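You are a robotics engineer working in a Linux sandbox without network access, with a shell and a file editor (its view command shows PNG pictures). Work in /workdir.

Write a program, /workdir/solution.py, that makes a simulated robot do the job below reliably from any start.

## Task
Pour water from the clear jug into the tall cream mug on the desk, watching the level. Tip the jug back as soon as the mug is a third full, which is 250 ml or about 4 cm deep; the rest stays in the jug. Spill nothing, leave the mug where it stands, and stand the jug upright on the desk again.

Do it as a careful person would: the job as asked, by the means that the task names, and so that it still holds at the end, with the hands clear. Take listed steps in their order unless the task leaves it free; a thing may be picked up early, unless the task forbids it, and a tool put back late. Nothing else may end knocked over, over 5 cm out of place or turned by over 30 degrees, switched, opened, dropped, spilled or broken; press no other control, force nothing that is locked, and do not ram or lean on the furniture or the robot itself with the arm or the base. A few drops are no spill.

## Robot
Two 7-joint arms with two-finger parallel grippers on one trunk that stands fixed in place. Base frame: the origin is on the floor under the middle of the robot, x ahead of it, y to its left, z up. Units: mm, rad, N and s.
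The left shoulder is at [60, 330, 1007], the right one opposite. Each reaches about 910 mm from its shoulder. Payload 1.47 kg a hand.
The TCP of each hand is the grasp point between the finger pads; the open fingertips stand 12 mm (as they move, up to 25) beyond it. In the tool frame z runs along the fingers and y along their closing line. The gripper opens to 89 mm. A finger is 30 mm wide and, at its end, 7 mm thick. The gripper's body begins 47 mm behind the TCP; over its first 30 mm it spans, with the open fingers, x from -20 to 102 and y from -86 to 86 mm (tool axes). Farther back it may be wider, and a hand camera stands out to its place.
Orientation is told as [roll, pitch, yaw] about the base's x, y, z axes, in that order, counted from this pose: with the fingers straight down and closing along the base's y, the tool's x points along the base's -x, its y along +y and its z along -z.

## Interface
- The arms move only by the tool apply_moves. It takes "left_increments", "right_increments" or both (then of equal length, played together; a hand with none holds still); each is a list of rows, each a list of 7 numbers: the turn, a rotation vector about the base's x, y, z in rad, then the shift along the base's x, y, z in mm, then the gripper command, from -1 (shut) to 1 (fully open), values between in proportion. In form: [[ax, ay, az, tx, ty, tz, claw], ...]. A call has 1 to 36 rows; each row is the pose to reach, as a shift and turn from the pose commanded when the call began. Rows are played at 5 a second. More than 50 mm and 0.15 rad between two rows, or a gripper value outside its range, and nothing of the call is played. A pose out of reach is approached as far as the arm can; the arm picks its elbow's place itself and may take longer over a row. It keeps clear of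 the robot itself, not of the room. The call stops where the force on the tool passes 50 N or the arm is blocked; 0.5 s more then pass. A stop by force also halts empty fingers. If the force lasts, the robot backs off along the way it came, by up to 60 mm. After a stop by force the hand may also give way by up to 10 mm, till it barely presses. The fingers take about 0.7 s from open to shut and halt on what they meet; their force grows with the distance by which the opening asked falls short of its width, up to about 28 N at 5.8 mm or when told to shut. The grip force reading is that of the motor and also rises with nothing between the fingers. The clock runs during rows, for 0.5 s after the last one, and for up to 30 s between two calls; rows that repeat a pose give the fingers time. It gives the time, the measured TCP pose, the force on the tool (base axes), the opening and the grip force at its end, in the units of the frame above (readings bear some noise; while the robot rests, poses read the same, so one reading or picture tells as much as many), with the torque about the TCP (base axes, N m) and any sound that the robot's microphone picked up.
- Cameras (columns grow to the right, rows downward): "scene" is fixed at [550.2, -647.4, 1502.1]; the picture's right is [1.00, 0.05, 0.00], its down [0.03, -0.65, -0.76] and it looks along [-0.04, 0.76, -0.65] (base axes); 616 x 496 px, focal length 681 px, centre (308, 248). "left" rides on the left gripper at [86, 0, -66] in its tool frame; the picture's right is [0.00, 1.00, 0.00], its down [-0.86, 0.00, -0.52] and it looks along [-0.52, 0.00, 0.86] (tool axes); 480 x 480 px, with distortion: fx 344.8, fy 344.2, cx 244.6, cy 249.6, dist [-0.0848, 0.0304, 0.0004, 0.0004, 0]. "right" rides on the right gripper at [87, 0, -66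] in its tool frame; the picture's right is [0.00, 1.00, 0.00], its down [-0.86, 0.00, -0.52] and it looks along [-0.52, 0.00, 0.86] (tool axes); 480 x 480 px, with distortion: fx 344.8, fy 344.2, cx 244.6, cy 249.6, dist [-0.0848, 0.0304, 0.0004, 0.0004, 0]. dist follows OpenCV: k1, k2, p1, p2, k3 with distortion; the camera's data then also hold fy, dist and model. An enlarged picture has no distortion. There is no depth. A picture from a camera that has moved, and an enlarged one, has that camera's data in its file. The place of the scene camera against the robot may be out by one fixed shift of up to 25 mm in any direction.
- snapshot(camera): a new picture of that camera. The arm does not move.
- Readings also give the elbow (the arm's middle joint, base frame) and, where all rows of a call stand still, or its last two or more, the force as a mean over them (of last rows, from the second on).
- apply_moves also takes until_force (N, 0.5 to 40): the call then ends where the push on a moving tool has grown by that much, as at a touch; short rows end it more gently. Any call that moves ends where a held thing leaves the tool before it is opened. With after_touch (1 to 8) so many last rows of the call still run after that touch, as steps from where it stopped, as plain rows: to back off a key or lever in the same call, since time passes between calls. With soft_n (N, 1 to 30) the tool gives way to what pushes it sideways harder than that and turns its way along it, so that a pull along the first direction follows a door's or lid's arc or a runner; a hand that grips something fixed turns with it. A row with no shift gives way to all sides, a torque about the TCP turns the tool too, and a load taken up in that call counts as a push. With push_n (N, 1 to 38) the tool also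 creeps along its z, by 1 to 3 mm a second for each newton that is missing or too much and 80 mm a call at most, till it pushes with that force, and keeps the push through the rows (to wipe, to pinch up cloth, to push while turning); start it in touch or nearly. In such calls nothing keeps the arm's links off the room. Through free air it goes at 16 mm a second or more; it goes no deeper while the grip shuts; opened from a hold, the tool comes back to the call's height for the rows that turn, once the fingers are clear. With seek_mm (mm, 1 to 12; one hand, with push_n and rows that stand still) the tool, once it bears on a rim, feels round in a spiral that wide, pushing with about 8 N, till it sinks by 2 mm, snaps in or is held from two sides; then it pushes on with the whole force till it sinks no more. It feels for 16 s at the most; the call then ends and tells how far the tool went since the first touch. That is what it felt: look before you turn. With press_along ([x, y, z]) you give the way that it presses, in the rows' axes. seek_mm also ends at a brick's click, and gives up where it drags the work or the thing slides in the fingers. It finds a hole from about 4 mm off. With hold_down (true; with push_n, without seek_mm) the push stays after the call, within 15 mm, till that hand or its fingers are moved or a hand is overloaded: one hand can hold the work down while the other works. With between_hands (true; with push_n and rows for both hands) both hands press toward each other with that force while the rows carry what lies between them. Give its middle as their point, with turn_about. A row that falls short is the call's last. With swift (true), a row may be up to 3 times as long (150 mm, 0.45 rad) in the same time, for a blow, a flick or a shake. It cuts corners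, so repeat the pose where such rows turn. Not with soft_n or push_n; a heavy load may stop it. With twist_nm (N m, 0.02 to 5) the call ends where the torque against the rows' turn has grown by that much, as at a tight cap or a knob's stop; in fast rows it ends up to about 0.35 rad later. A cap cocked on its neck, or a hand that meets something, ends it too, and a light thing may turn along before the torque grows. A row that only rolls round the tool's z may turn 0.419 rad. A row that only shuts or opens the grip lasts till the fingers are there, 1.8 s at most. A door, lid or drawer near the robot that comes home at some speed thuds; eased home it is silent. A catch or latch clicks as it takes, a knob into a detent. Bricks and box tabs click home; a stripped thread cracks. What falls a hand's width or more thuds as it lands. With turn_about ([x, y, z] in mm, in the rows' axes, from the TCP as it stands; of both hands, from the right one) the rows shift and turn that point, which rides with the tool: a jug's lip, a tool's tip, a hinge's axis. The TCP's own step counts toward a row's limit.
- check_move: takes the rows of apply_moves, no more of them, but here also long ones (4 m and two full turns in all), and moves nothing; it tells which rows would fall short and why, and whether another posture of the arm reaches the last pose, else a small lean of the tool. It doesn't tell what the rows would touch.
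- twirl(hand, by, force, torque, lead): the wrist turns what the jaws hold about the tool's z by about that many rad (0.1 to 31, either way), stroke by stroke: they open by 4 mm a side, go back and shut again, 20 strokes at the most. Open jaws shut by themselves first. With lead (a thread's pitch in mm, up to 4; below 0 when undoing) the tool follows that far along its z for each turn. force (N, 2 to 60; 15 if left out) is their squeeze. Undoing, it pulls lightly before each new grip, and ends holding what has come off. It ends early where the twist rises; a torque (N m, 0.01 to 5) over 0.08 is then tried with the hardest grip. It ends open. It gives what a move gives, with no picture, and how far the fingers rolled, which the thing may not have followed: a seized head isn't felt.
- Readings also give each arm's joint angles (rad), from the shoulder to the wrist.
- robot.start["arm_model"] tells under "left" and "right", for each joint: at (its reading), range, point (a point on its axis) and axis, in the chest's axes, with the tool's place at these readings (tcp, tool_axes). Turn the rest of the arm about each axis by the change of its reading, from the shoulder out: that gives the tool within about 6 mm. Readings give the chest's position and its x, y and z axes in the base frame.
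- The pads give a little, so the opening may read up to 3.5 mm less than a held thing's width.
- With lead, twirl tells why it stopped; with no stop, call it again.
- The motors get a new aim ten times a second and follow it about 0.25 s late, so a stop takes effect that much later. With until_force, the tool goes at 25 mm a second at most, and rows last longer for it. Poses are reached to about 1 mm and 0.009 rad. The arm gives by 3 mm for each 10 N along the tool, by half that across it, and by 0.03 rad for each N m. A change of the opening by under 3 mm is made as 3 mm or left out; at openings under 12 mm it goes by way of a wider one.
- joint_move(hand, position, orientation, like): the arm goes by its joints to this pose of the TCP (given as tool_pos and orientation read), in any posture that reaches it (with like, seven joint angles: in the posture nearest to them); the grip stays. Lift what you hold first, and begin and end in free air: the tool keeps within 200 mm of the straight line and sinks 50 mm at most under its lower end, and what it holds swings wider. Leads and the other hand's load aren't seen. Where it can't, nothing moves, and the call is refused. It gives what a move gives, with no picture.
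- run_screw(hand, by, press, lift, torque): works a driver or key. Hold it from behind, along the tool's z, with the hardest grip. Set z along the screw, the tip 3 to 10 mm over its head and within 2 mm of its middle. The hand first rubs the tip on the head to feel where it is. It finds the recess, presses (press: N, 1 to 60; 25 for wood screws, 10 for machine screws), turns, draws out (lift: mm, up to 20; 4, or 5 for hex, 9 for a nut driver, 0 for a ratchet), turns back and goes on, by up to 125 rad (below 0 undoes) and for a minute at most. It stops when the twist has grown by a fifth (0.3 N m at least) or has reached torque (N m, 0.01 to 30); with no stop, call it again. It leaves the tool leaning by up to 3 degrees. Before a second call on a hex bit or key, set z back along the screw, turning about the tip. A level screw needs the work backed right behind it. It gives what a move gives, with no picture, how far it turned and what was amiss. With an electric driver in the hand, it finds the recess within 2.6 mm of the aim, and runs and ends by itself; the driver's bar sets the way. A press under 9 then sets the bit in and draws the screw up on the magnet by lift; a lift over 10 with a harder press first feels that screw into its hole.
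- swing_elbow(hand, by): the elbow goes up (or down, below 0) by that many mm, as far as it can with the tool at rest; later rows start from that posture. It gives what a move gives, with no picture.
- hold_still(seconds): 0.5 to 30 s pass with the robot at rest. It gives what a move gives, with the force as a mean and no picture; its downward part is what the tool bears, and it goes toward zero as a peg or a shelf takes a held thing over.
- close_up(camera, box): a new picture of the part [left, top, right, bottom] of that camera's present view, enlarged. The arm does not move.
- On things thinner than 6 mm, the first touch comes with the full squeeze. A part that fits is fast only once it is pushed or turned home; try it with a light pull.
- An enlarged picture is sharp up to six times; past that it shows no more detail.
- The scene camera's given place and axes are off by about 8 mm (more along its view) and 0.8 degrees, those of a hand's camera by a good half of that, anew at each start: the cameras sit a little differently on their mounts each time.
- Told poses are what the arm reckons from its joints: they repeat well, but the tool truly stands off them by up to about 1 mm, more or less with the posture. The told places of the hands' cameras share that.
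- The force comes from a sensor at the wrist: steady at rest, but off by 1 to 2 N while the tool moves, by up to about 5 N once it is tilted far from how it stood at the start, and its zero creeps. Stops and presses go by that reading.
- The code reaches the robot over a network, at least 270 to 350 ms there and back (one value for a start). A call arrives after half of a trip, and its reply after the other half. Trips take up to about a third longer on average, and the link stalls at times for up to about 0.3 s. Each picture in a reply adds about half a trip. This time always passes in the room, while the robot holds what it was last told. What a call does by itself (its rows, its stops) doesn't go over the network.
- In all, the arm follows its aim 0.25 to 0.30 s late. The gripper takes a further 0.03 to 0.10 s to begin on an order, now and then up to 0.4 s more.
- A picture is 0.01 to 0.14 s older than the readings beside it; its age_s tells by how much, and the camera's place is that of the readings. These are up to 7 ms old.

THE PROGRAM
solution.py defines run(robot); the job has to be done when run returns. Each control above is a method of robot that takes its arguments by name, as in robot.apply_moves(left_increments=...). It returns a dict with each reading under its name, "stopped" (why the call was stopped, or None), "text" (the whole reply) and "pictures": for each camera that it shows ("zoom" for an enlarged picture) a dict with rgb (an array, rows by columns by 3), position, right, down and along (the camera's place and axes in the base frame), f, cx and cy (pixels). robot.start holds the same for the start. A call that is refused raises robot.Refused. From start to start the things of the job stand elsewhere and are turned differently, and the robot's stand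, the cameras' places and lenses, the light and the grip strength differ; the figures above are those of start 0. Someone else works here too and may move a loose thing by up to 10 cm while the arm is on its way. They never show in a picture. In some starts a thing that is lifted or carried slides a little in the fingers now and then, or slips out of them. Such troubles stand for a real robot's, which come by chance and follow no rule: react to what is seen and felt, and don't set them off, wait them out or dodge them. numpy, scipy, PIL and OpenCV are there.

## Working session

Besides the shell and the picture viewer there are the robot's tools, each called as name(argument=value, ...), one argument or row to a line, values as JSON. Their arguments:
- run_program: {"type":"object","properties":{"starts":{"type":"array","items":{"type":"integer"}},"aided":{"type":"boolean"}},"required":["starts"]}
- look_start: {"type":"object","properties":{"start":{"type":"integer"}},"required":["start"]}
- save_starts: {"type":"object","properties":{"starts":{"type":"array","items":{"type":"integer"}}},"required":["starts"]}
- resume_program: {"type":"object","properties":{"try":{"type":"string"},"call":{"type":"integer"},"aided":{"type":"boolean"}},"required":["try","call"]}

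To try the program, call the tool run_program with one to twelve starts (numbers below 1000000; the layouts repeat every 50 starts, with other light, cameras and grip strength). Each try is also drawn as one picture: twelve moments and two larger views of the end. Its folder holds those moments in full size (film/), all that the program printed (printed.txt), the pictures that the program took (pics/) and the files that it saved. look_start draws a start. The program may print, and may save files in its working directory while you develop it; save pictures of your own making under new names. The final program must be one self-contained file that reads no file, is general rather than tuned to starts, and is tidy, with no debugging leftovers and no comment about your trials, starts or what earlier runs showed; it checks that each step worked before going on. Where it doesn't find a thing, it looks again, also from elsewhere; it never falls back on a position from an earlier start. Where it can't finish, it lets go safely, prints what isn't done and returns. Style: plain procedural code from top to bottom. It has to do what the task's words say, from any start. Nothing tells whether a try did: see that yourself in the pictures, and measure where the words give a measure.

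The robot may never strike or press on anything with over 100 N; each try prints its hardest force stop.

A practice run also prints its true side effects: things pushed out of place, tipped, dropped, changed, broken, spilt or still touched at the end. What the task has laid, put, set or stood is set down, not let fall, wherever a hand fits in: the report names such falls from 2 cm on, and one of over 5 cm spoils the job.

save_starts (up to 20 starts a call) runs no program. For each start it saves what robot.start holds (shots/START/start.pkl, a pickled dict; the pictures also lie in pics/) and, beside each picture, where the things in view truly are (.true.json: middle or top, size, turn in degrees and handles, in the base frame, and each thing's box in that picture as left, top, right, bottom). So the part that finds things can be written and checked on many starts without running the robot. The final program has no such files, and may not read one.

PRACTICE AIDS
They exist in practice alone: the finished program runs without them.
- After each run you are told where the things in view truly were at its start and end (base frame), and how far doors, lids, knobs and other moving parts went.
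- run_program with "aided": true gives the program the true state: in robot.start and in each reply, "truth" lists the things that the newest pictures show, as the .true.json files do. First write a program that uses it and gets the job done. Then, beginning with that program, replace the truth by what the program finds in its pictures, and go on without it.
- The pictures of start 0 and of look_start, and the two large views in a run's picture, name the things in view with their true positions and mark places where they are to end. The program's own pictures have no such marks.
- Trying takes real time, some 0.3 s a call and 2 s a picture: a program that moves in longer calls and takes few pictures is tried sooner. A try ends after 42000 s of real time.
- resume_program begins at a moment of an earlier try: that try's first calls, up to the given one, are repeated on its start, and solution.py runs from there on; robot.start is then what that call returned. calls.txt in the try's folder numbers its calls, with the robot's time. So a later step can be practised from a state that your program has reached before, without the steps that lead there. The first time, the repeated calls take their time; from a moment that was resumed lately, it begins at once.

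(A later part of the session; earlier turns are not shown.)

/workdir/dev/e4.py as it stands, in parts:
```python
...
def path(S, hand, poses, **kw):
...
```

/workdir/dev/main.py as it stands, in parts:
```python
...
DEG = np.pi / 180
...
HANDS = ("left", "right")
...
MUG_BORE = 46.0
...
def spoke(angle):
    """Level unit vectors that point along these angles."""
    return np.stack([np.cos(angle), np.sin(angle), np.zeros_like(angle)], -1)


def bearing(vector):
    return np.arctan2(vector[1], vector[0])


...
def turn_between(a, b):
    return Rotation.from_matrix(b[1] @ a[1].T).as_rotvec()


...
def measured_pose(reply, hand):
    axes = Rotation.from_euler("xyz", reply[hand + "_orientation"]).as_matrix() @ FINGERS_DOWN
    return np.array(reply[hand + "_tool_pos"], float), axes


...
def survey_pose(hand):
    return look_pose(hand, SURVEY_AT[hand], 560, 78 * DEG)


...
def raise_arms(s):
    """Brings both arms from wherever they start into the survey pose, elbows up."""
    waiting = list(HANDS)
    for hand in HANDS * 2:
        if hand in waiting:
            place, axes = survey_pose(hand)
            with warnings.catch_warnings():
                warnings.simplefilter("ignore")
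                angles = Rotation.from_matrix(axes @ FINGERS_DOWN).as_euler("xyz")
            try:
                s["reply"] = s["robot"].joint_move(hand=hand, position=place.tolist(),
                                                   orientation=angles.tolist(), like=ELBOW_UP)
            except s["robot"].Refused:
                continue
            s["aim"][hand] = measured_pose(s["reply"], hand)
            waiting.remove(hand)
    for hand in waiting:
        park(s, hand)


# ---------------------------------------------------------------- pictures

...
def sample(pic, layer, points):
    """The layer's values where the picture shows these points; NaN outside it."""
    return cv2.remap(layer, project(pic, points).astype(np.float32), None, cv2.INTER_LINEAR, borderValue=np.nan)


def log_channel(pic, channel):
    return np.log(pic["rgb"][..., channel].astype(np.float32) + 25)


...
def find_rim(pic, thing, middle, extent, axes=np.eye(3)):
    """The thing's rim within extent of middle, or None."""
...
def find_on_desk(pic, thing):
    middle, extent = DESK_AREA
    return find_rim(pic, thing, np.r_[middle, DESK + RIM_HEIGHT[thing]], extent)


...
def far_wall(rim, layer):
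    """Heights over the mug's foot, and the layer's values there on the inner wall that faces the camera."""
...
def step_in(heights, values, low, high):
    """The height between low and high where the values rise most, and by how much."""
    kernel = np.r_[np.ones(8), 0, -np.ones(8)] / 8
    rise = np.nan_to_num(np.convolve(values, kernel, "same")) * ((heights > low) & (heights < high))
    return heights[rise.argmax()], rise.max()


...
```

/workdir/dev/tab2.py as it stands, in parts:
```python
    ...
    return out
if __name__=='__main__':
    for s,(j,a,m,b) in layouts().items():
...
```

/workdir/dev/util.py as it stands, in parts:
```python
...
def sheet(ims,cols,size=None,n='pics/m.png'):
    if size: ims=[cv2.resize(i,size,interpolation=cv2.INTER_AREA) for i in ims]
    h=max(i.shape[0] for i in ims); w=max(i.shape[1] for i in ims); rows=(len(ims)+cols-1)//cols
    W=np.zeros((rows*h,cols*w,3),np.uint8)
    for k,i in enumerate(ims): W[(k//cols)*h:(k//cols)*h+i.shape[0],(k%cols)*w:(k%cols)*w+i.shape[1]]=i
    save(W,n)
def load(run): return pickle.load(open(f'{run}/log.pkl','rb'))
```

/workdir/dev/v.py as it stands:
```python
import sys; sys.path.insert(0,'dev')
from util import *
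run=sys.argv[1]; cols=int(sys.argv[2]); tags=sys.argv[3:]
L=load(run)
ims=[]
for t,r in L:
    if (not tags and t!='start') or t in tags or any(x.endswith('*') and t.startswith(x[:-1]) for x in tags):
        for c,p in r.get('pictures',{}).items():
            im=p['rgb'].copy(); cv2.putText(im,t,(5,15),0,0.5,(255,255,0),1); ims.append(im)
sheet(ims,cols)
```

run_program(
  starts=[6],
  aided=true,
)

```text
start 6: the program ran to its end; ended at 233 s after 129 calls; force stops 0; side effects: none; picture: runs/013_start6/film.png
truly, at the start (base frame, mm): water jug middle [670.0, -43.0, 845.0], turned 92.0 degrees; mug middle [802.0, 234.0, 808.0], turned 64.0 degrees
truly, at the end (base frame, mm): water jug middle [670.0, -46.0, 845.0], turned 91.0 degrees; mug middle [802.0, 234.0, 808.0], turned 64.0 degrees
truly, parts that move: little desk lamp power button slides from 0 (shut) to 3 (open) mm: -0 at the start, -0 to -0 on the way, -0 at the end; audio interface gain knob turns from 0 (shut) to 270 (open) degrees: 0 at the start, 0 to 0 on the way, 0 at the end; audio interface phantom switch turns from 0 (shut) to 50 (open) degrees: -0 at the start, -0 to -0 on the way, -0 at the end
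 -1.9 11.3]
plan left None
64 take_handle True  jug err [-0.8  0.8] -0.5 mug err [-0.4 -1.1]
78 lift_jug   jug tilt 52 mug err [-0.4 -1.1]
floor 4.75 slid [-1.9 -3.9 -3.6] load 1335.3720693170233
pour 56.0 t 101.2 load 1315 seen None vol 0 flow 0.0 M [0.13, 0.09, 0.01]
pour 58.0 t 104.5 load 1335 seen None vol -20 flow 0.0 M [0.09, 0.06, 0.04]
pour 60.0 t 107.7 load 1325 seen None vol -10 flow 0.0 M [0.04, 0.06, 0.03]
pour 62.0 t 111.1 load 1315 seen None vol 0 flow 0.0 M [-0.01, 0.07, 0.0]
pour 64.0 t 114.3 load 1325 seen None vol -10 flow 0.0 M [-0.05, 0.03, -0.01]
pour 66.0 t 117.5 load 1346 seen None vol -31 flow 0.0 M [-0.08, 0.01, 0.0]
pour 68.0 t 121.5 load 1335 seen None vol -20 flow 0.0 M [-0.12, 0.02, 0.03]
pour 70.0 t 124.7 load 1356 seen None vol -41 flow 0.0 M [-0.15, -0.03, 0.02]
pour 72.0 t 128.0 load 1315 seen None vol 0 flow 0.0 M [-0.2, 0.0, -0.01]
pour 74.0 t 131.2 load 1295 seen None vol 20 flow 0.0 M [-0.21, -0.01, 0.03]
pour 76.0 t 134.5 load 1254 seen 130 vol 95 flow 30.0 M [-0.24, -0.04, 0.0]
pour 77.2 t 138.6 load 1182 seen 203 vol 185 flow 35.7 M [-0.26, -0.03, 0.01]
pour 78.0 t 141.8 load 1142 seen 196 vol 211 flow 10.4 M [-0.28, 0.01, 0.01]
pour 78.5 t 145.0 load 1121 seen 213 vol 222 flow 4.5 M [-0.28, -0.01, -0.02]
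pour 78.9 t 148.2 load 1111 seen 219 vol 226 flow 1.5 M [-0.28, -0.02, 0.03]
pour 79.2 t 151.6 load 1121 seen 239 vol 227 flow 0.7 M [-0.27, -0.06, 0.01]
pour 81.2 t 154.7 load 1081 seen 258 vol 263 flow 14.2 M [-0.3, -0.01, 0.0]
after load 1060 seen 269.2282072273381
164 pour   jug tilt 55 mug err [0.3 0.2]
171 fill_mug   jug tilt 49 mug err [0.3 0.2]
   ! stand_jug stopped in row 19 (left hand): the force on the tool changed by as much as was asked; the commanded pose now lies on the row's line, as far along as the tool got []
down 40 high 1.4 load 7.4 of 10.8 [0.57, 0.07, 0.06]
down 33 high 0.3 load -0.7 of 10.8 [0.34, 0.07, 0.04]
down 26 high 2.1 load 0.6 of 10.8 [0.46, 0.1, 0.09]
down 19 high 3.4 load 6.0 of 10.8 [0.54, 0.12, 0.07]
down 12 high 2.8 load 3.0 of 10.8 [0.32, 0.04, -0.01]
down 5 high 3.2 load 1.8 of 10.8 [0.19, 0.04, -0.07]
down 2 high 3.2 load 0.1 of 10.8 [0.26, -0.17, -0.01]
down -0 high 3.2 load -4.8 of 10.8 [0.27, -0.08, -0.05]
211 stand_jug   jug tilt 4 mug err [0.3 0.2]
223 let_go_of_handle   jug err [-0.3  4.9] 0.5 mug err [0.3 0.2]
227 look_again   jug err [-1.   1.1] 0.2 mug err [0.3 0.2]
233 look_again   jug err [-1.   1.1] 0.2 mug err [3.  2.4]
volume 269.2282072273381 285.8472323648281
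```

View /workdir/runs/013_start6/film.png

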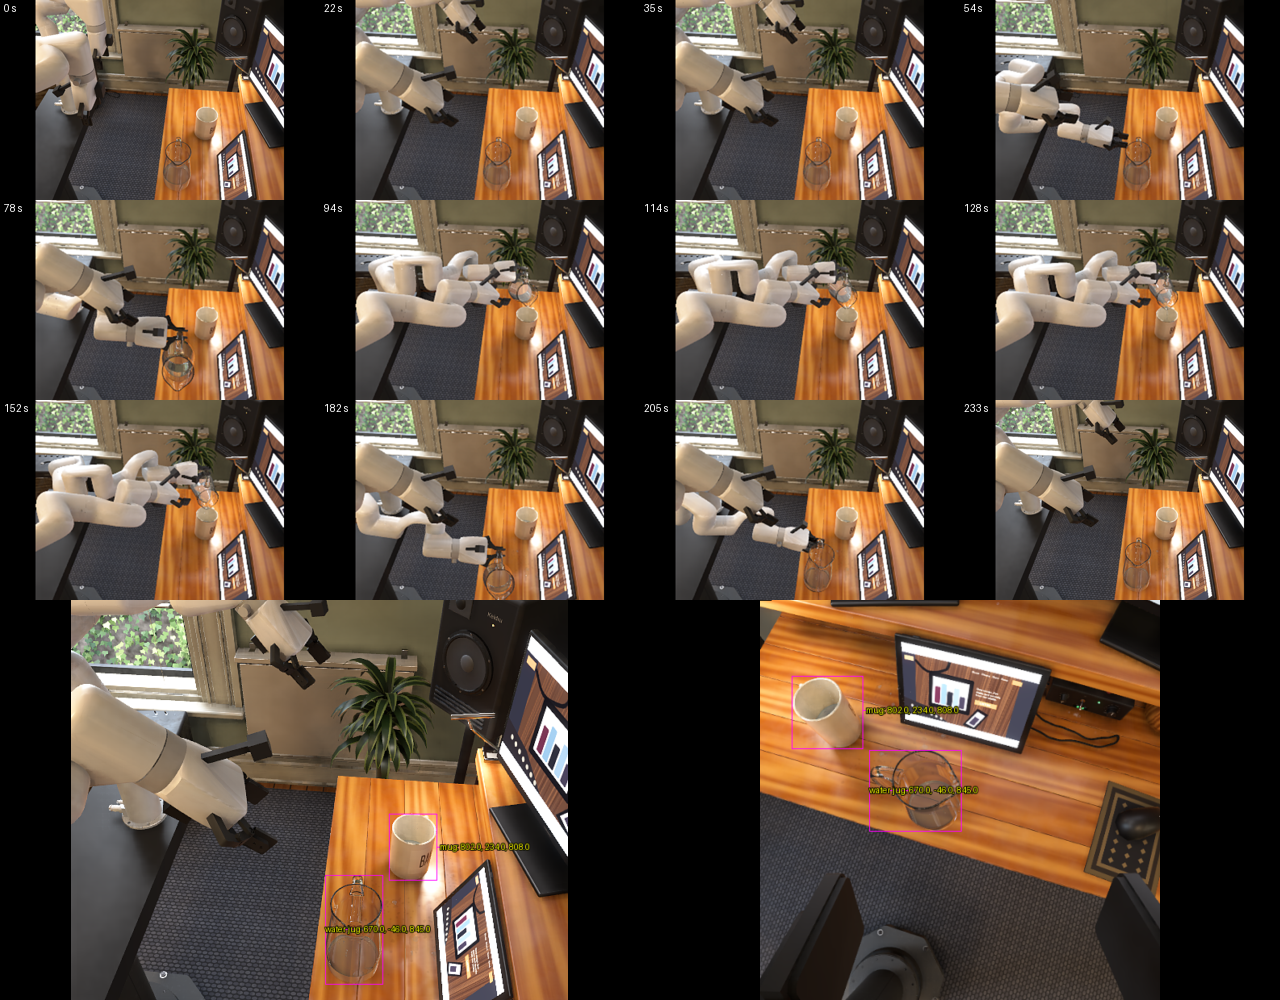

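```bash
cd /workdir && head -3 runs/013_start6/printed.txt && cat > dev/lv.py <<'E'
import sys; sys.path.insert(0,'dev')
from main import *
from util import load,sheet
import os
def strips(run,last=12):
    L=load(run); ims=[]; m=None
    for t,r in L:
        for x in r.get('truth',[]):
            if x['name']=='mug': m=np.array(x['centre'])-20*spoke(x['yaw']*DEG); m[2]=875
        if 'zoom' in r.get('pictures',{}) and any(k in t for k in ('pour','fill_mug','look_again')):
            pic=r['pictures']['zoom']
            rim=find_on_desk(pic,'mug') if m is None else find_rim(pic,'mug',m,(30,30))
            if not rim: continue
            m=rim['middle']
            p=dict(pic,position=pic['position']+rim['middle']-rim['by_size'])
            h=np.arange(90,-10,-0.25); ways=spoke(bearing(m-p['position'])+np.arange(-60,60,0.75)*DEG)
            W=m+MUG_BORE*ways+(h-135)[:,None,None]*Z
            im=np.nan_to_num(np.dstack([sample(p,pic['rgb'][...,c].astype(np.float32),W) for c in range(3)]))
            im=np.clip(im*150/im[150:,40:120].mean(),0,255).astype(np.uint8)
            for k in range(0,90,10): cv2.putText(im,str(k),(0,int((90-k)*4)+4),0,0.35,(255,255,0),1); im[int((90-k)*4),18:26]=(0,255,0)
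            cv2.putText(im,t[:8],(40,20),0,0.5,(255,0,0),2)
            ims.append(np.vstack([cv2.resize(pic['rgb'],(160,160),interpolation=cv2.INTER_AREA),im]))
    return ims[:1]+ims[-(last-1):]
if __name__=='__main__':
    n=int(sys.argv[1])
    ims=sum([strips(r,n) for r in sys.argv[2:]],[])
    sheet(ims,12)
E
python3 dev/lv.py 12 runs/013_start6
```

```text
35 survey   jug err [-0.8  1.8] -0.5 mug err [2.8 2.4] edge 586 cam [ 5.9  1.  -3.9] [-6.9 -1.9 11.3]
plan left None
64 take_handle True  jug err [-0.8  0.8] -0.5 mug err [-0.4 -1.1]
```

View /workdir/pics/m.png

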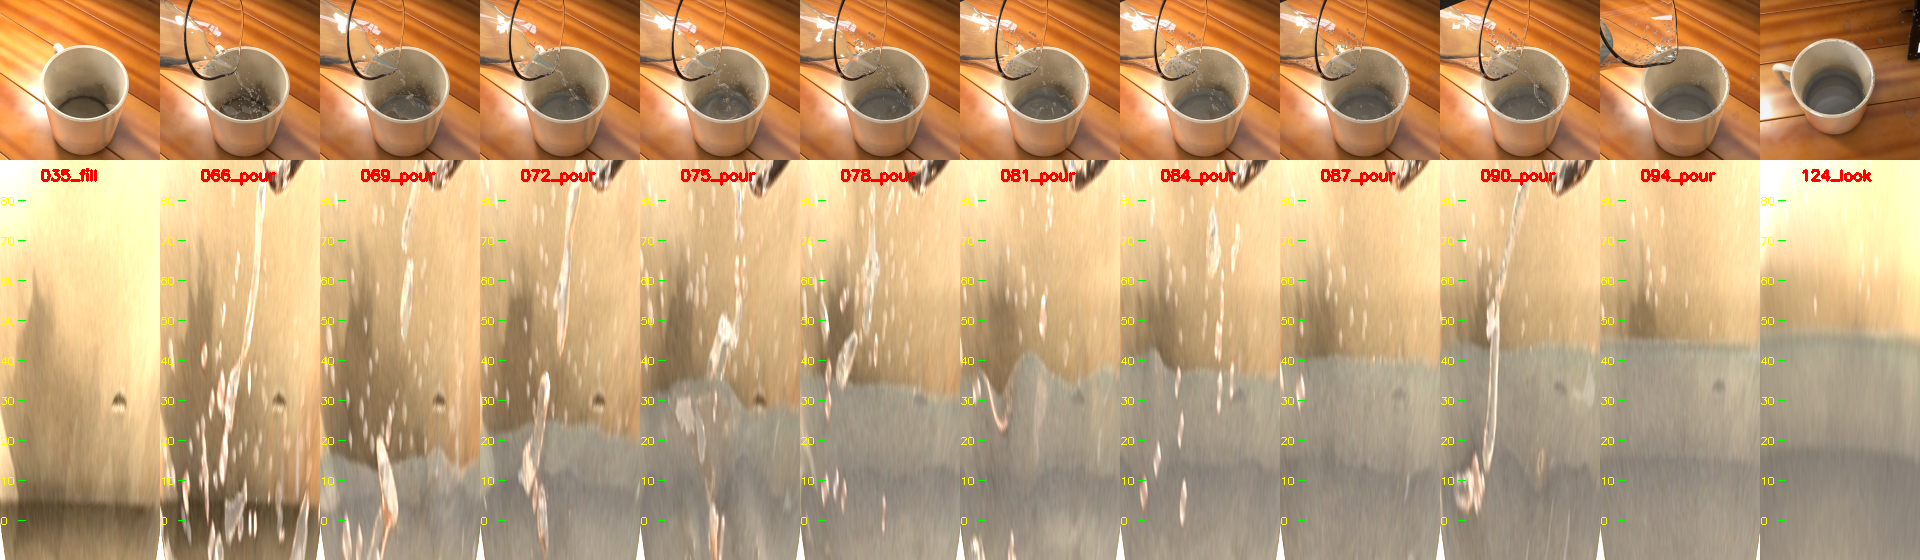

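```bash
cd /workdir && for r in runs/*; do echo $r $(stat -c %y $r/printed.txt | cut -c12-19) $(ls $r/pics 2>/dev/null | wc -l) $(tail -1 $r/calls.txt | cut -c1-60); done; stat -c '%y %n' dev/e[4-7].py dev/main.py; ls -la --time-style=full-iso runs/013_start6 runs/013_start6/pics | cut -c30-100 | sed -n '1,14p;20,80p' | awk 'NR<14 || NR%4==0'
```

```text
runs/002_start1 6
runs/004_start0 00:45:48 14 8 9.0 s close_up
runs/005_start4 00:48:50 14 18 36.7 s snapshot
runs/006_start16 00:52:03 14 18 37.0 s snapshot
runs/007_start6 01:24:21 68 81 122.9 s snapshot
runs/008_start16 01:36:49 6 4 6.4 s apply_moves
runs/009_start16 02:25:00 56 72 109.6 s snapshot
runs/010_start1 02:32:53 16 9 14.9 s close_up
runs/010_start10 02:32:52 16 9 15.4 s close_up
runs/010_start13 02:32:17 16 9 15.0 s close_up
runs/010_start18 02:32:17 16 9 14.3 s close_up
runs/010_start21 02:32:11 16 9 14.1 s close_up
runs/010_start22 02:32:16 16 9 13.5 s close_up
runs/010_start5 02:32:53 16 9 15.0 s close_up
runs/010_start9 02:32:49 16 9 14.8 s close_up
runs/011_start3 02:42:06 24 42 86.1 s snapshot
runs/012_start3 02:53:48 6 282 93.3 s check_move
runs/013_start6 03:37:30 70 129 232.8 s apply_moves
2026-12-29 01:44:52.705161213 +0000 dev/e4.py
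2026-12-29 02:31:12.036634285 +0000 dev/e5.py
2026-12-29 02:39:02.268651472 +0000 dev/e6.py
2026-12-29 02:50:18.244061463 +0000 dev/e7.py
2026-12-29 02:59:16.473002062 +0000 dev/main.py


 4096 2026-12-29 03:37:54.632780577 +0000 .
 4096 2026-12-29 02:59:37.540696620 +0000 ..
 2810 1970-01-01 00:00:00.000000000 +0000 calls.txt
 4096 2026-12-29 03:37:54.616780576 +0000 film
44557 1970-01-01 00:00:00.000000000 +0000 film.png
36926 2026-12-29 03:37:30.904779709 +0000 log.pkl
 4096 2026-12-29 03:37:27.377006113 +0000 pics
 2590 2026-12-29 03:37:30.892779709 +0000 printed.txt
40819 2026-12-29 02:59:37.544696620 +0000 solution.py


96 1970-01-01 00:00:00.000000000 +0000 000_scene.json
79 1970-01-01 00:00:00.000000000 +0000 005_right.json
00 1970-01-01 00:00:00.000000000 +0000 010_zoom.json
96 1970-01-01 00:00:00.000000000 +0000 016_zoom.json
98 1970-01-01 00:00:00.000000000 +0000 021_zoom.json
01 1970-01-01 00:00:00.000000000 +0000 035_zoom.json
99 1970-01-01 00:00:00.000000000 +0000 054_zoom.json
99 1970-01-01 00:00:00.000000000 +0000 063_zoom.json
99 1970-01-01 00:00:00.000000000 +0000 070_zoom.json
98 1970-01-01 00:00:00.000000000 +0000 077_zoom.json
99 1970-01-01 00:00:00.000000000 +0000 084_zoom.json
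98 1970-01-01 00:00:00.000000000 +0000 091_zoom.json
98 1970-01-01 00:00:00.000000000 +0000 098_zoom.json
98 1970-01-01 00:00:00.000000000 +0000 105_zoom.json
99 1970-01-01 00:00:00.000000000 +0000 112_zoom.jsonstat: cannot statx 'runs/002_start1/printed.txt': No such file or directory
tail: cannot open 'runs/002_start1/calls.txt' for reading: No such file or directory
```

```bash
cd /workdir && python3 dev/v.py runs/013_start6 4 038* 066* 069* 072* 075* 090* 094* 124*; python3 - <<'E'
import sys; sys.path.insert(0,'/workdir/dev')
from util import *
L=load('/workdir/runs/013_start6')
print([t for t,r in L if r.get('pictures')][:14])
print(L[68][1]['text'][:1500])
E
```

```text
['002_survey', '003_survey', '005_survey', '007_survey', '009_survey', '012_survey', '014_survey', '016_survey', '022_take_handle', '024_take_handle', '035_fill_mug', '037_fill_mug', '042_pour', '045_pour']
time: 132.6
left_tool_pos: [764.5, 347.4, 1035.5]
left_orientation: [-1.491, 0.422, 1.951]
left_ft_force: [-0.6, -0.1, -12.7]
left_mean force: [-0.34, -0.02, -12.65]
left_moment: [-0.21, -0.01, 0.03]
left_grip_width: 15.7
left_finger_force: 27.7
left_joint angles: [-2.068, -1.325, 1.614, 2.026, -0.117, -0.585, 0.271]
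left_elbow: [242.1, 105.2, 1075.9]
right_tool_pos: [661.8, 118.0, 1079.1]
right_orientation: [0.011, 1.066, -2.496]
right_ft_force: [-0.1, -0.6, -0.4]
right_mean force: [-0.09, -0.58, -0.42]
right_moment: [0.09, -0.1, 0.11]
right_grip_width: 88.9
right_finger_force: 0.1
right_joint angles: [0.504, 0.429, 0.089, 1.693, -0.511, -0.051, 0.45]
right_elbow: [205.8, -244.0, 1252.0]
chest position: [0.3, 0.2, 1007.0]
chest axes: [[1.0, 0.0, -0.0003], [0.0, 1.0, -0.0002], [0.0003, 0.0002, 1.0]]
```

View /workdir/pics/m.png

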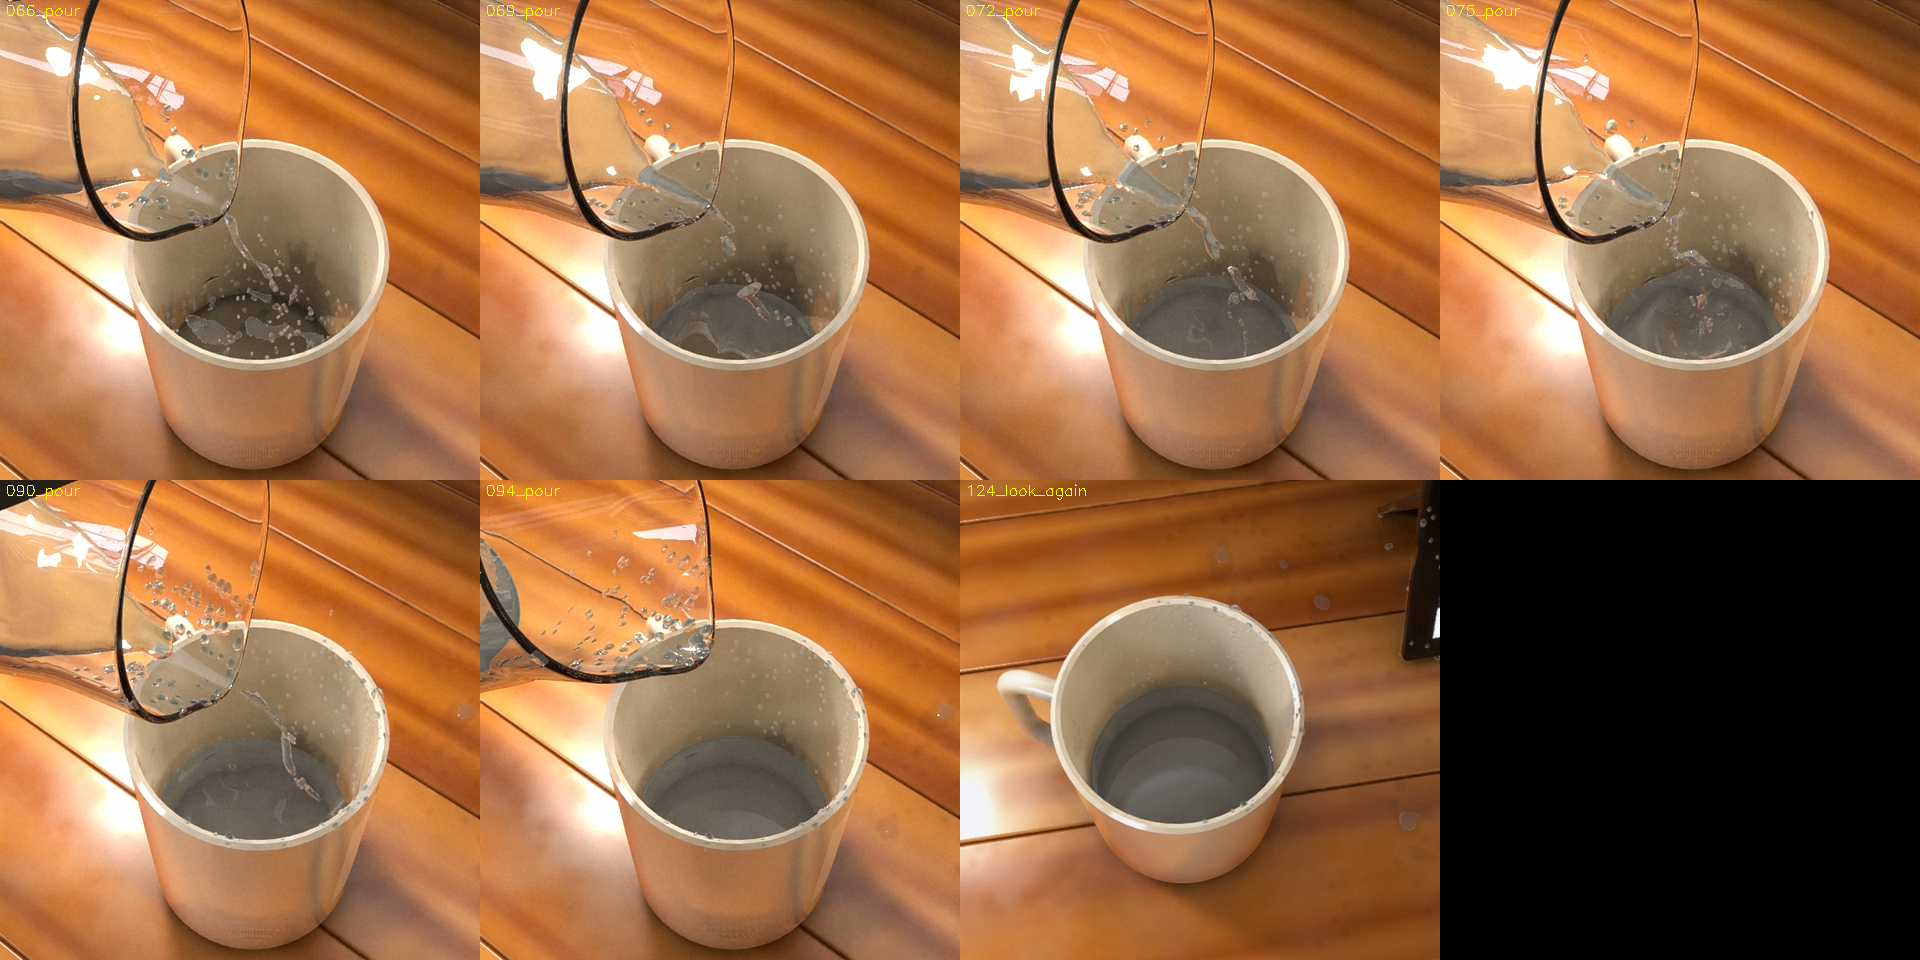

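```bash
cd /workdir && python3 dev/v.py runs/013_start6 4 078* 081* 084* 087*; python3 - <<'E'
import sys; sys.path.insert(0,'/workdir/dev')
from util import *
L=load('/workdir/runs/013_start6')
for t,r in L[37:96]:
    if 'left_mean force' in r: print(t,r['time'],r['left_tool_pos'],r['left_orientation'],r['left_mean force'],r['left_elbow'])
for t,r in L[97:116]:
    if 'left_mean force' in r: print(t,r['left_tool_pos'],r['left_mean force'],r['left_moment'],r['left_grip_width'],[(x['tilt'],x['centre']) for x in r['truth'] if 'jug' in x['name']])
E
```

```text
038_fill_mug 97.9 [760.4, 389.5, 1002.7] [-1.4, 0.759, 2.005] [-0.35, -0.06, -13.03] [266.2, 134.9, 1096.8]
041_pour 102.5 [757.1, 383.9, 1008.1] [-1.414, 0.726, 1.995] [-0.33, 0.15, -13.06] [261.0, 129.9, 1097.0]
044_pour 105.9 [757.7, 380.4, 1010.7] [-1.424, 0.693, 1.984] [-0.22, -0.05, -13.14] [259.1, 127.1, 1093.9]
047_pour 109.1 [758.5, 376.4, 1013.2] [-1.429, 0.658, 1.985] [-0.29, 0.02, -12.95] [257.1, 124.1, 1093.0]
050_pour 112.4 [759.3, 372.9, 1014.8] [-1.44, 0.621, 1.976] [-0.49, -0.02, -12.9] [254.9, 121.0, 1088.9]
053_pour 115.6 [759.5, 369.2, 1017.0] [-1.448, 0.588, 1.969] [-0.34, 0.12, -13.09] [252.9, 118.0, 1086.1]
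056_pour 118.8 [760.6, 364.8, 1018.9] [-1.459, 0.555, 1.968] [-0.42, 0.01, -13.07] [251.1, 114.2, 1082.1]
059_pour 122.8 [761.7, 361.0, 1020.9] [-1.47, 0.52, 1.96] [-0.29, -0.05, -13.16] [249.7, 112.0, 1078.0]
062_pour 126.1 [762.5, 357.0, 1026.4] [-1.473, 0.482, 1.957] [-0.31, -0.05, -13.2] [247.1, 110.1, 1078.9]
065_pour 129.3 [763.6, 352.1, 1030.3] [-1.483, 0.454, 1.955] [-0.37, 0.16, -13.09] [244.0, 106.9, 1077.0]
068_pour 132.6 [764.5, 347.4, 1035.5] [-1.491, 0.422, 1.951] [-0.34, -0.02, -12.65] [242.1, 105.2, 1075.9]
071_pour 135.9 [765.0, 342.6, 1039.6] [-1.495, 0.379, 1.948] [-0.4, 0.02, -12.25] [239.9, 102.9, 1075.8]
074_pour 139.9 [766.0, 339.4, 1041.7] [-1.499, 0.36, 1.944] [-0.4, 0.03, -11.59] [238.7, 102.0, 1075.0]
077_pour 143.1 [766.4, 337.0, 1043.5] [-1.503, 0.347, 1.949] [-0.36, -0.06, -11.19] [237.0, 100.0, 1074.0]
080_pour 146.3 [766.8, 335.6, 1044.4] [-1.51, 0.341, 1.948] [-0.41, 0.13, -11.08] [237.0, 99.1, 1070.9]
083_pour 149.6 [766.3, 335.2, 1045.1] [-1.508, 0.334, 1.947] [-0.29, -0.03, -10.89] [236.4, 99.0, 1071.9]
086_pour 152.9 [766.6, 334.2, 1046.4] [-1.507, 0.326, 1.948] [-0.33, 0.08, -10.92] [236.0, 99.0, 1074.1]
089_pour 156.1 [768.1, 329.2, 1049.5] [-1.513, 0.3, 1.946] [-0.41, 0.13, -10.69] [234.0, 97.1, 1072.0]
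093_pour 164.4 [757.3, 386.6, 1006.1] [-1.408, 0.757, 1.998] [-0.23, -0.08, -10.45] [263.0, 132.9, 1099.1]
099_stand_jug [671.4, -81.7, 966.2] [-0.33, 0.0, -10.27] [0.47, 0.12, 0.05] 15.7 [(38, [677.0, -126.0, 892.0])]
101_stand_jug [671.1, -81.3, 942.9] [-0.01, 1.1, -6.86] [0.57, 0.07, 0.06] 15.7 [(38, [677.0, -125.0, 869.0])]
103_stand_jug [670.3, -57.4, 936.7] [-0.31, 2.05, 0.52] [0.34, 0.07, 0.04] 15.7 [(31, [676.0, -110.0, 869.0])]
105_stand_jug [668.8, -33.8, 927.3] [-0.32, 3.01, -0.09] [0.46, 0.1, 0.09] 15.7 [(24, [676.0, -94.0, 867.0])]
107_stand_jug [668.7, -13.1, 916.2] [-0.51, 1.53, -4.77] [0.54, 0.12, 0.07] 15.7 [(18, [676.0, -80.0, 863.0])]
109_stand_jug [667.8, 7.9, 901.5] [-0.94, 1.87, -2.85] [0.32, 0.04, -0.01] 15.7 [(11, [675.0, -65.0, 857.0])]
111_stand_jug [667.9, 26.3, 883.8] [-2.22, 2.12, -1.23] [0.19, 0.04, -0.07] 15.7 [(4, [676.0, -52.0, 849.0])]
113_stand_jug [667.3, 31.8, 878.9] [-2.62, 1.65, 0.47] [0.26, -0.17, -0.01] 15.7 [(3, [675.0, -48.0, 847.0])]
115_stand_jug [666.8, 37.4, 875.2] [-2.97, 1.92, 5.3] [0.27, -0.08, -0.05] 15.7 [(4, [675.0, -43.0, 847.0])]
```

View /workdir/pics/m.png

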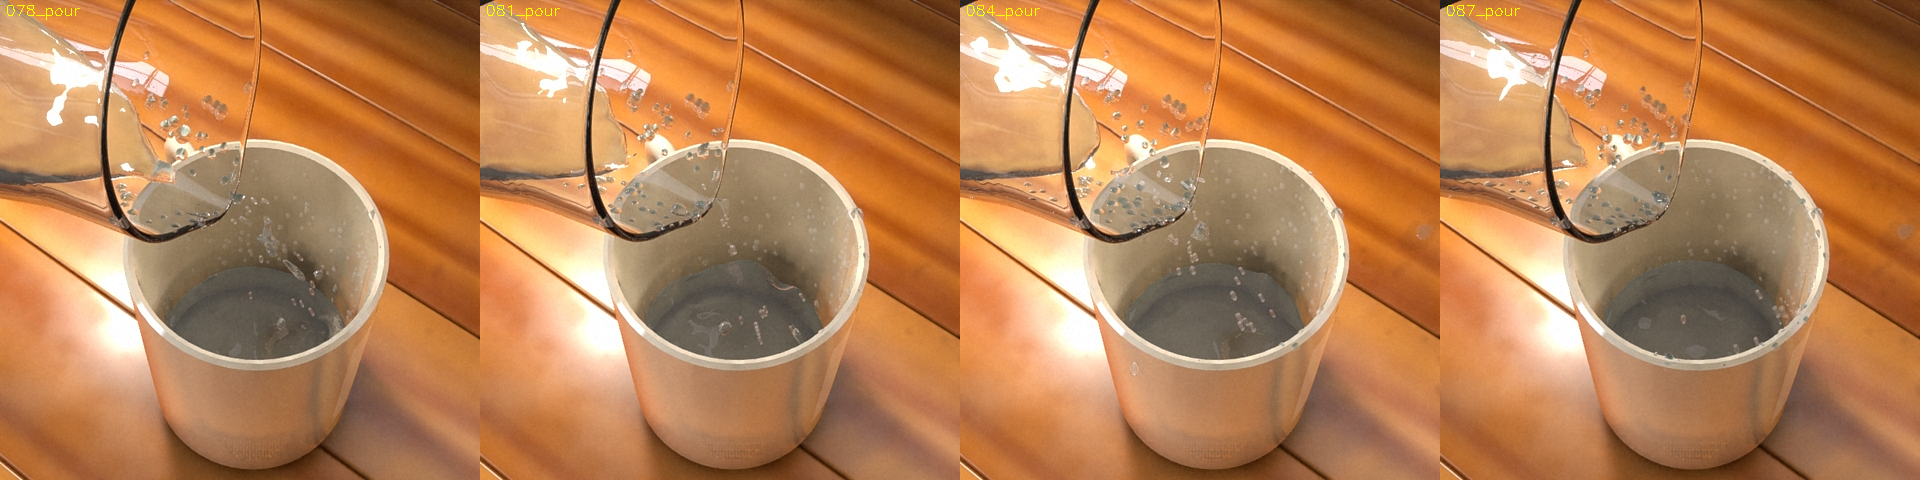

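```bash
cd /workdir && python3 - <<'E'
import sys; sys.path.insert(0,'dev')
from main import *
from util import load
import time
np.set_printoptions(precision=2,suppress=True)
L=load('runs/013_start6')
for h in HANDS:
    sp=survey_pose(h); last=None
    for t,r in L:
        if h+'_tool_pos' in r:
            p=measured_pose(r,h)
            if np.linalg.norm(p[0]-sp[0])<8 and (last is None or np.linalg.norm(p[0]-last)>0.3): print(h,t,p[0]-sp[0],turn_between(sp,p)*1000); last=p[0]
m=np.array([793,216,875.])
for t,r in L:
    if 'zoom' in r.get('pictures',{}) and ('pour' in t or 'fill' in t):
        pic=r['pictures']['zoom']; t0=time.time(); rim=find_rim(pic,'mug',m,(30,30)); dt=time.time()-t0
        if not rim: continue
        h,v=far_wall(rim,log_channel(pic,0)-log_channel(pic,2))
        print(t,round(rim['seen'],2),np.round(step_in(h,v,-5,70),2),v[[20,60,100,200,300]],round(dt,2))
E
```

```text
left 000_survey [-0.14 -0.11  0.29] [ 2.81  2.72 -2.05]
left 010_survey [ 0.66  0.89 -0.41] [-2.39 -4.37 -0.47]
left 011_survey [-0.44  0.39 -0.41] [-2.39 -4.37 -2.47]
left 017_survey [-0.14  0.29 -0.51] [-2.39 -4.37 -2.47]
left 119_let_go_of_handle [-0.24 -1.31 -2.91] [-4.32 -2.96  1.48]
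left 125_look_again [-0.34 -0.61 -3.21] [0.05 0.23 4.9 ]
right 001_survey [-0.03 -0.56  0.19] [2.16 2.98 2.87]
right 004_survey [ 0.27 -0.16 -0.11] [0.75 2.56 4.5 ]
right 017_survey [ 0.27  0.44 -0.31] [-0.89 -2.11 -3.23]
right 028_take_handle [0.17 0.34 0.39] [-0.89 -2.11  0.77]
right 029_lift_jug [ 0.17  0.54 -0.41] [-0.89 -2.11  0.77]
right 033_fill_mug [ 0.27  0.84 -0.41] [-0.89 -2.11  0.77]
right 096_fill_mug [-0.13  0.34 -0.01] [-3.2  -7.    2.34]
right 097_stand_jug [ 0.17  0.54 -0.41] [-3.2  -7.    2.34]
right 102_stand_jug [-0.13  0.64 -0.31] [-3.2  -7.    2.34]
right 122_look_again [-0.33 -0.06 -0.21] [-2.22 -7.74  1.02]
right 123_look_again [-0.33  0.44 -0.51] [-2.22 -7.74  1.02]
035_fill_mug 0.99 [7.   0.02] [0.34 0.33 0.36 0.4  0.4 ] 0.05
037_fill_mug 0.69 [2.   0.02] [0.33 0.33 0.35 0.41 0.41] 0.05
042_pour 0.86 [7.25 0.01] [0.34 0.33 0.36 0.4  0.41] 0.05
045_pour 0.9 [6.75 0.02] [0.34 0.32 0.36 0.4  0.41] 0.04
048_pour 0.9 [7.   0.02] [0.34 0.33 0.36 0.4  0.41] 0.05
051_pour 0.89 [7.   0.02] [0.34 0.33 0.36 0.4  0.41] 0.05
054_pour 0.89 [7.   0.02] [0.34 0.33 0.37 0.4  0.41] 0.05
057_pour 0.91 [7.5  0.01] [0.33 0.32 0.36 0.39 0.4 ] 0.05
060_pour 0.93 [7.   0.02] [0.34 0.33 0.37 0.4  0.41] 0.05
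063_pour 0.86 [2.25 0.02] [0.33 0.32 0.35 0.39 0.41] 0.04
066_pour 0.89 [7.   0.02] [0.32 0.31 0.35 0.39 0.4 ] 0.04
069_pour 0.85 [15.75  0.11] [0.18 0.15 0.21 0.39 0.4 ] 0.05
072_pour 0.87 [24.25  0.12] [0.15 0.11 0.15 0.39 0.39] 0.05
075_pour 0.88 [35.25  0.12] [0.16 0.12 0.15 0.37 0.38] 0.05
078_pour 0.87 [34.25  0.15] [0.15 0.12 0.13 0.37 0.37] 0.05
081_pour 0.86 [36.75  0.11] [0.16 0.11 0.14 0.37 0.39] 0.05
084_pour 0.85 [37.75  0.13] [0.15 0.13 0.13 0.37 0.38] 0.05
087_pour 0.86 [40.75  0.14] [0.15 0.13 0.13 0.2  0.39] 0.05
090_pour 0.8 [43.5   0.13] [0.15 0.13 0.14 0.16 0.38] 0.05
094_pour 0.83 [45.    0.16] [0.14 0.13 0.11 0.15 0.4 ] 0.05
```

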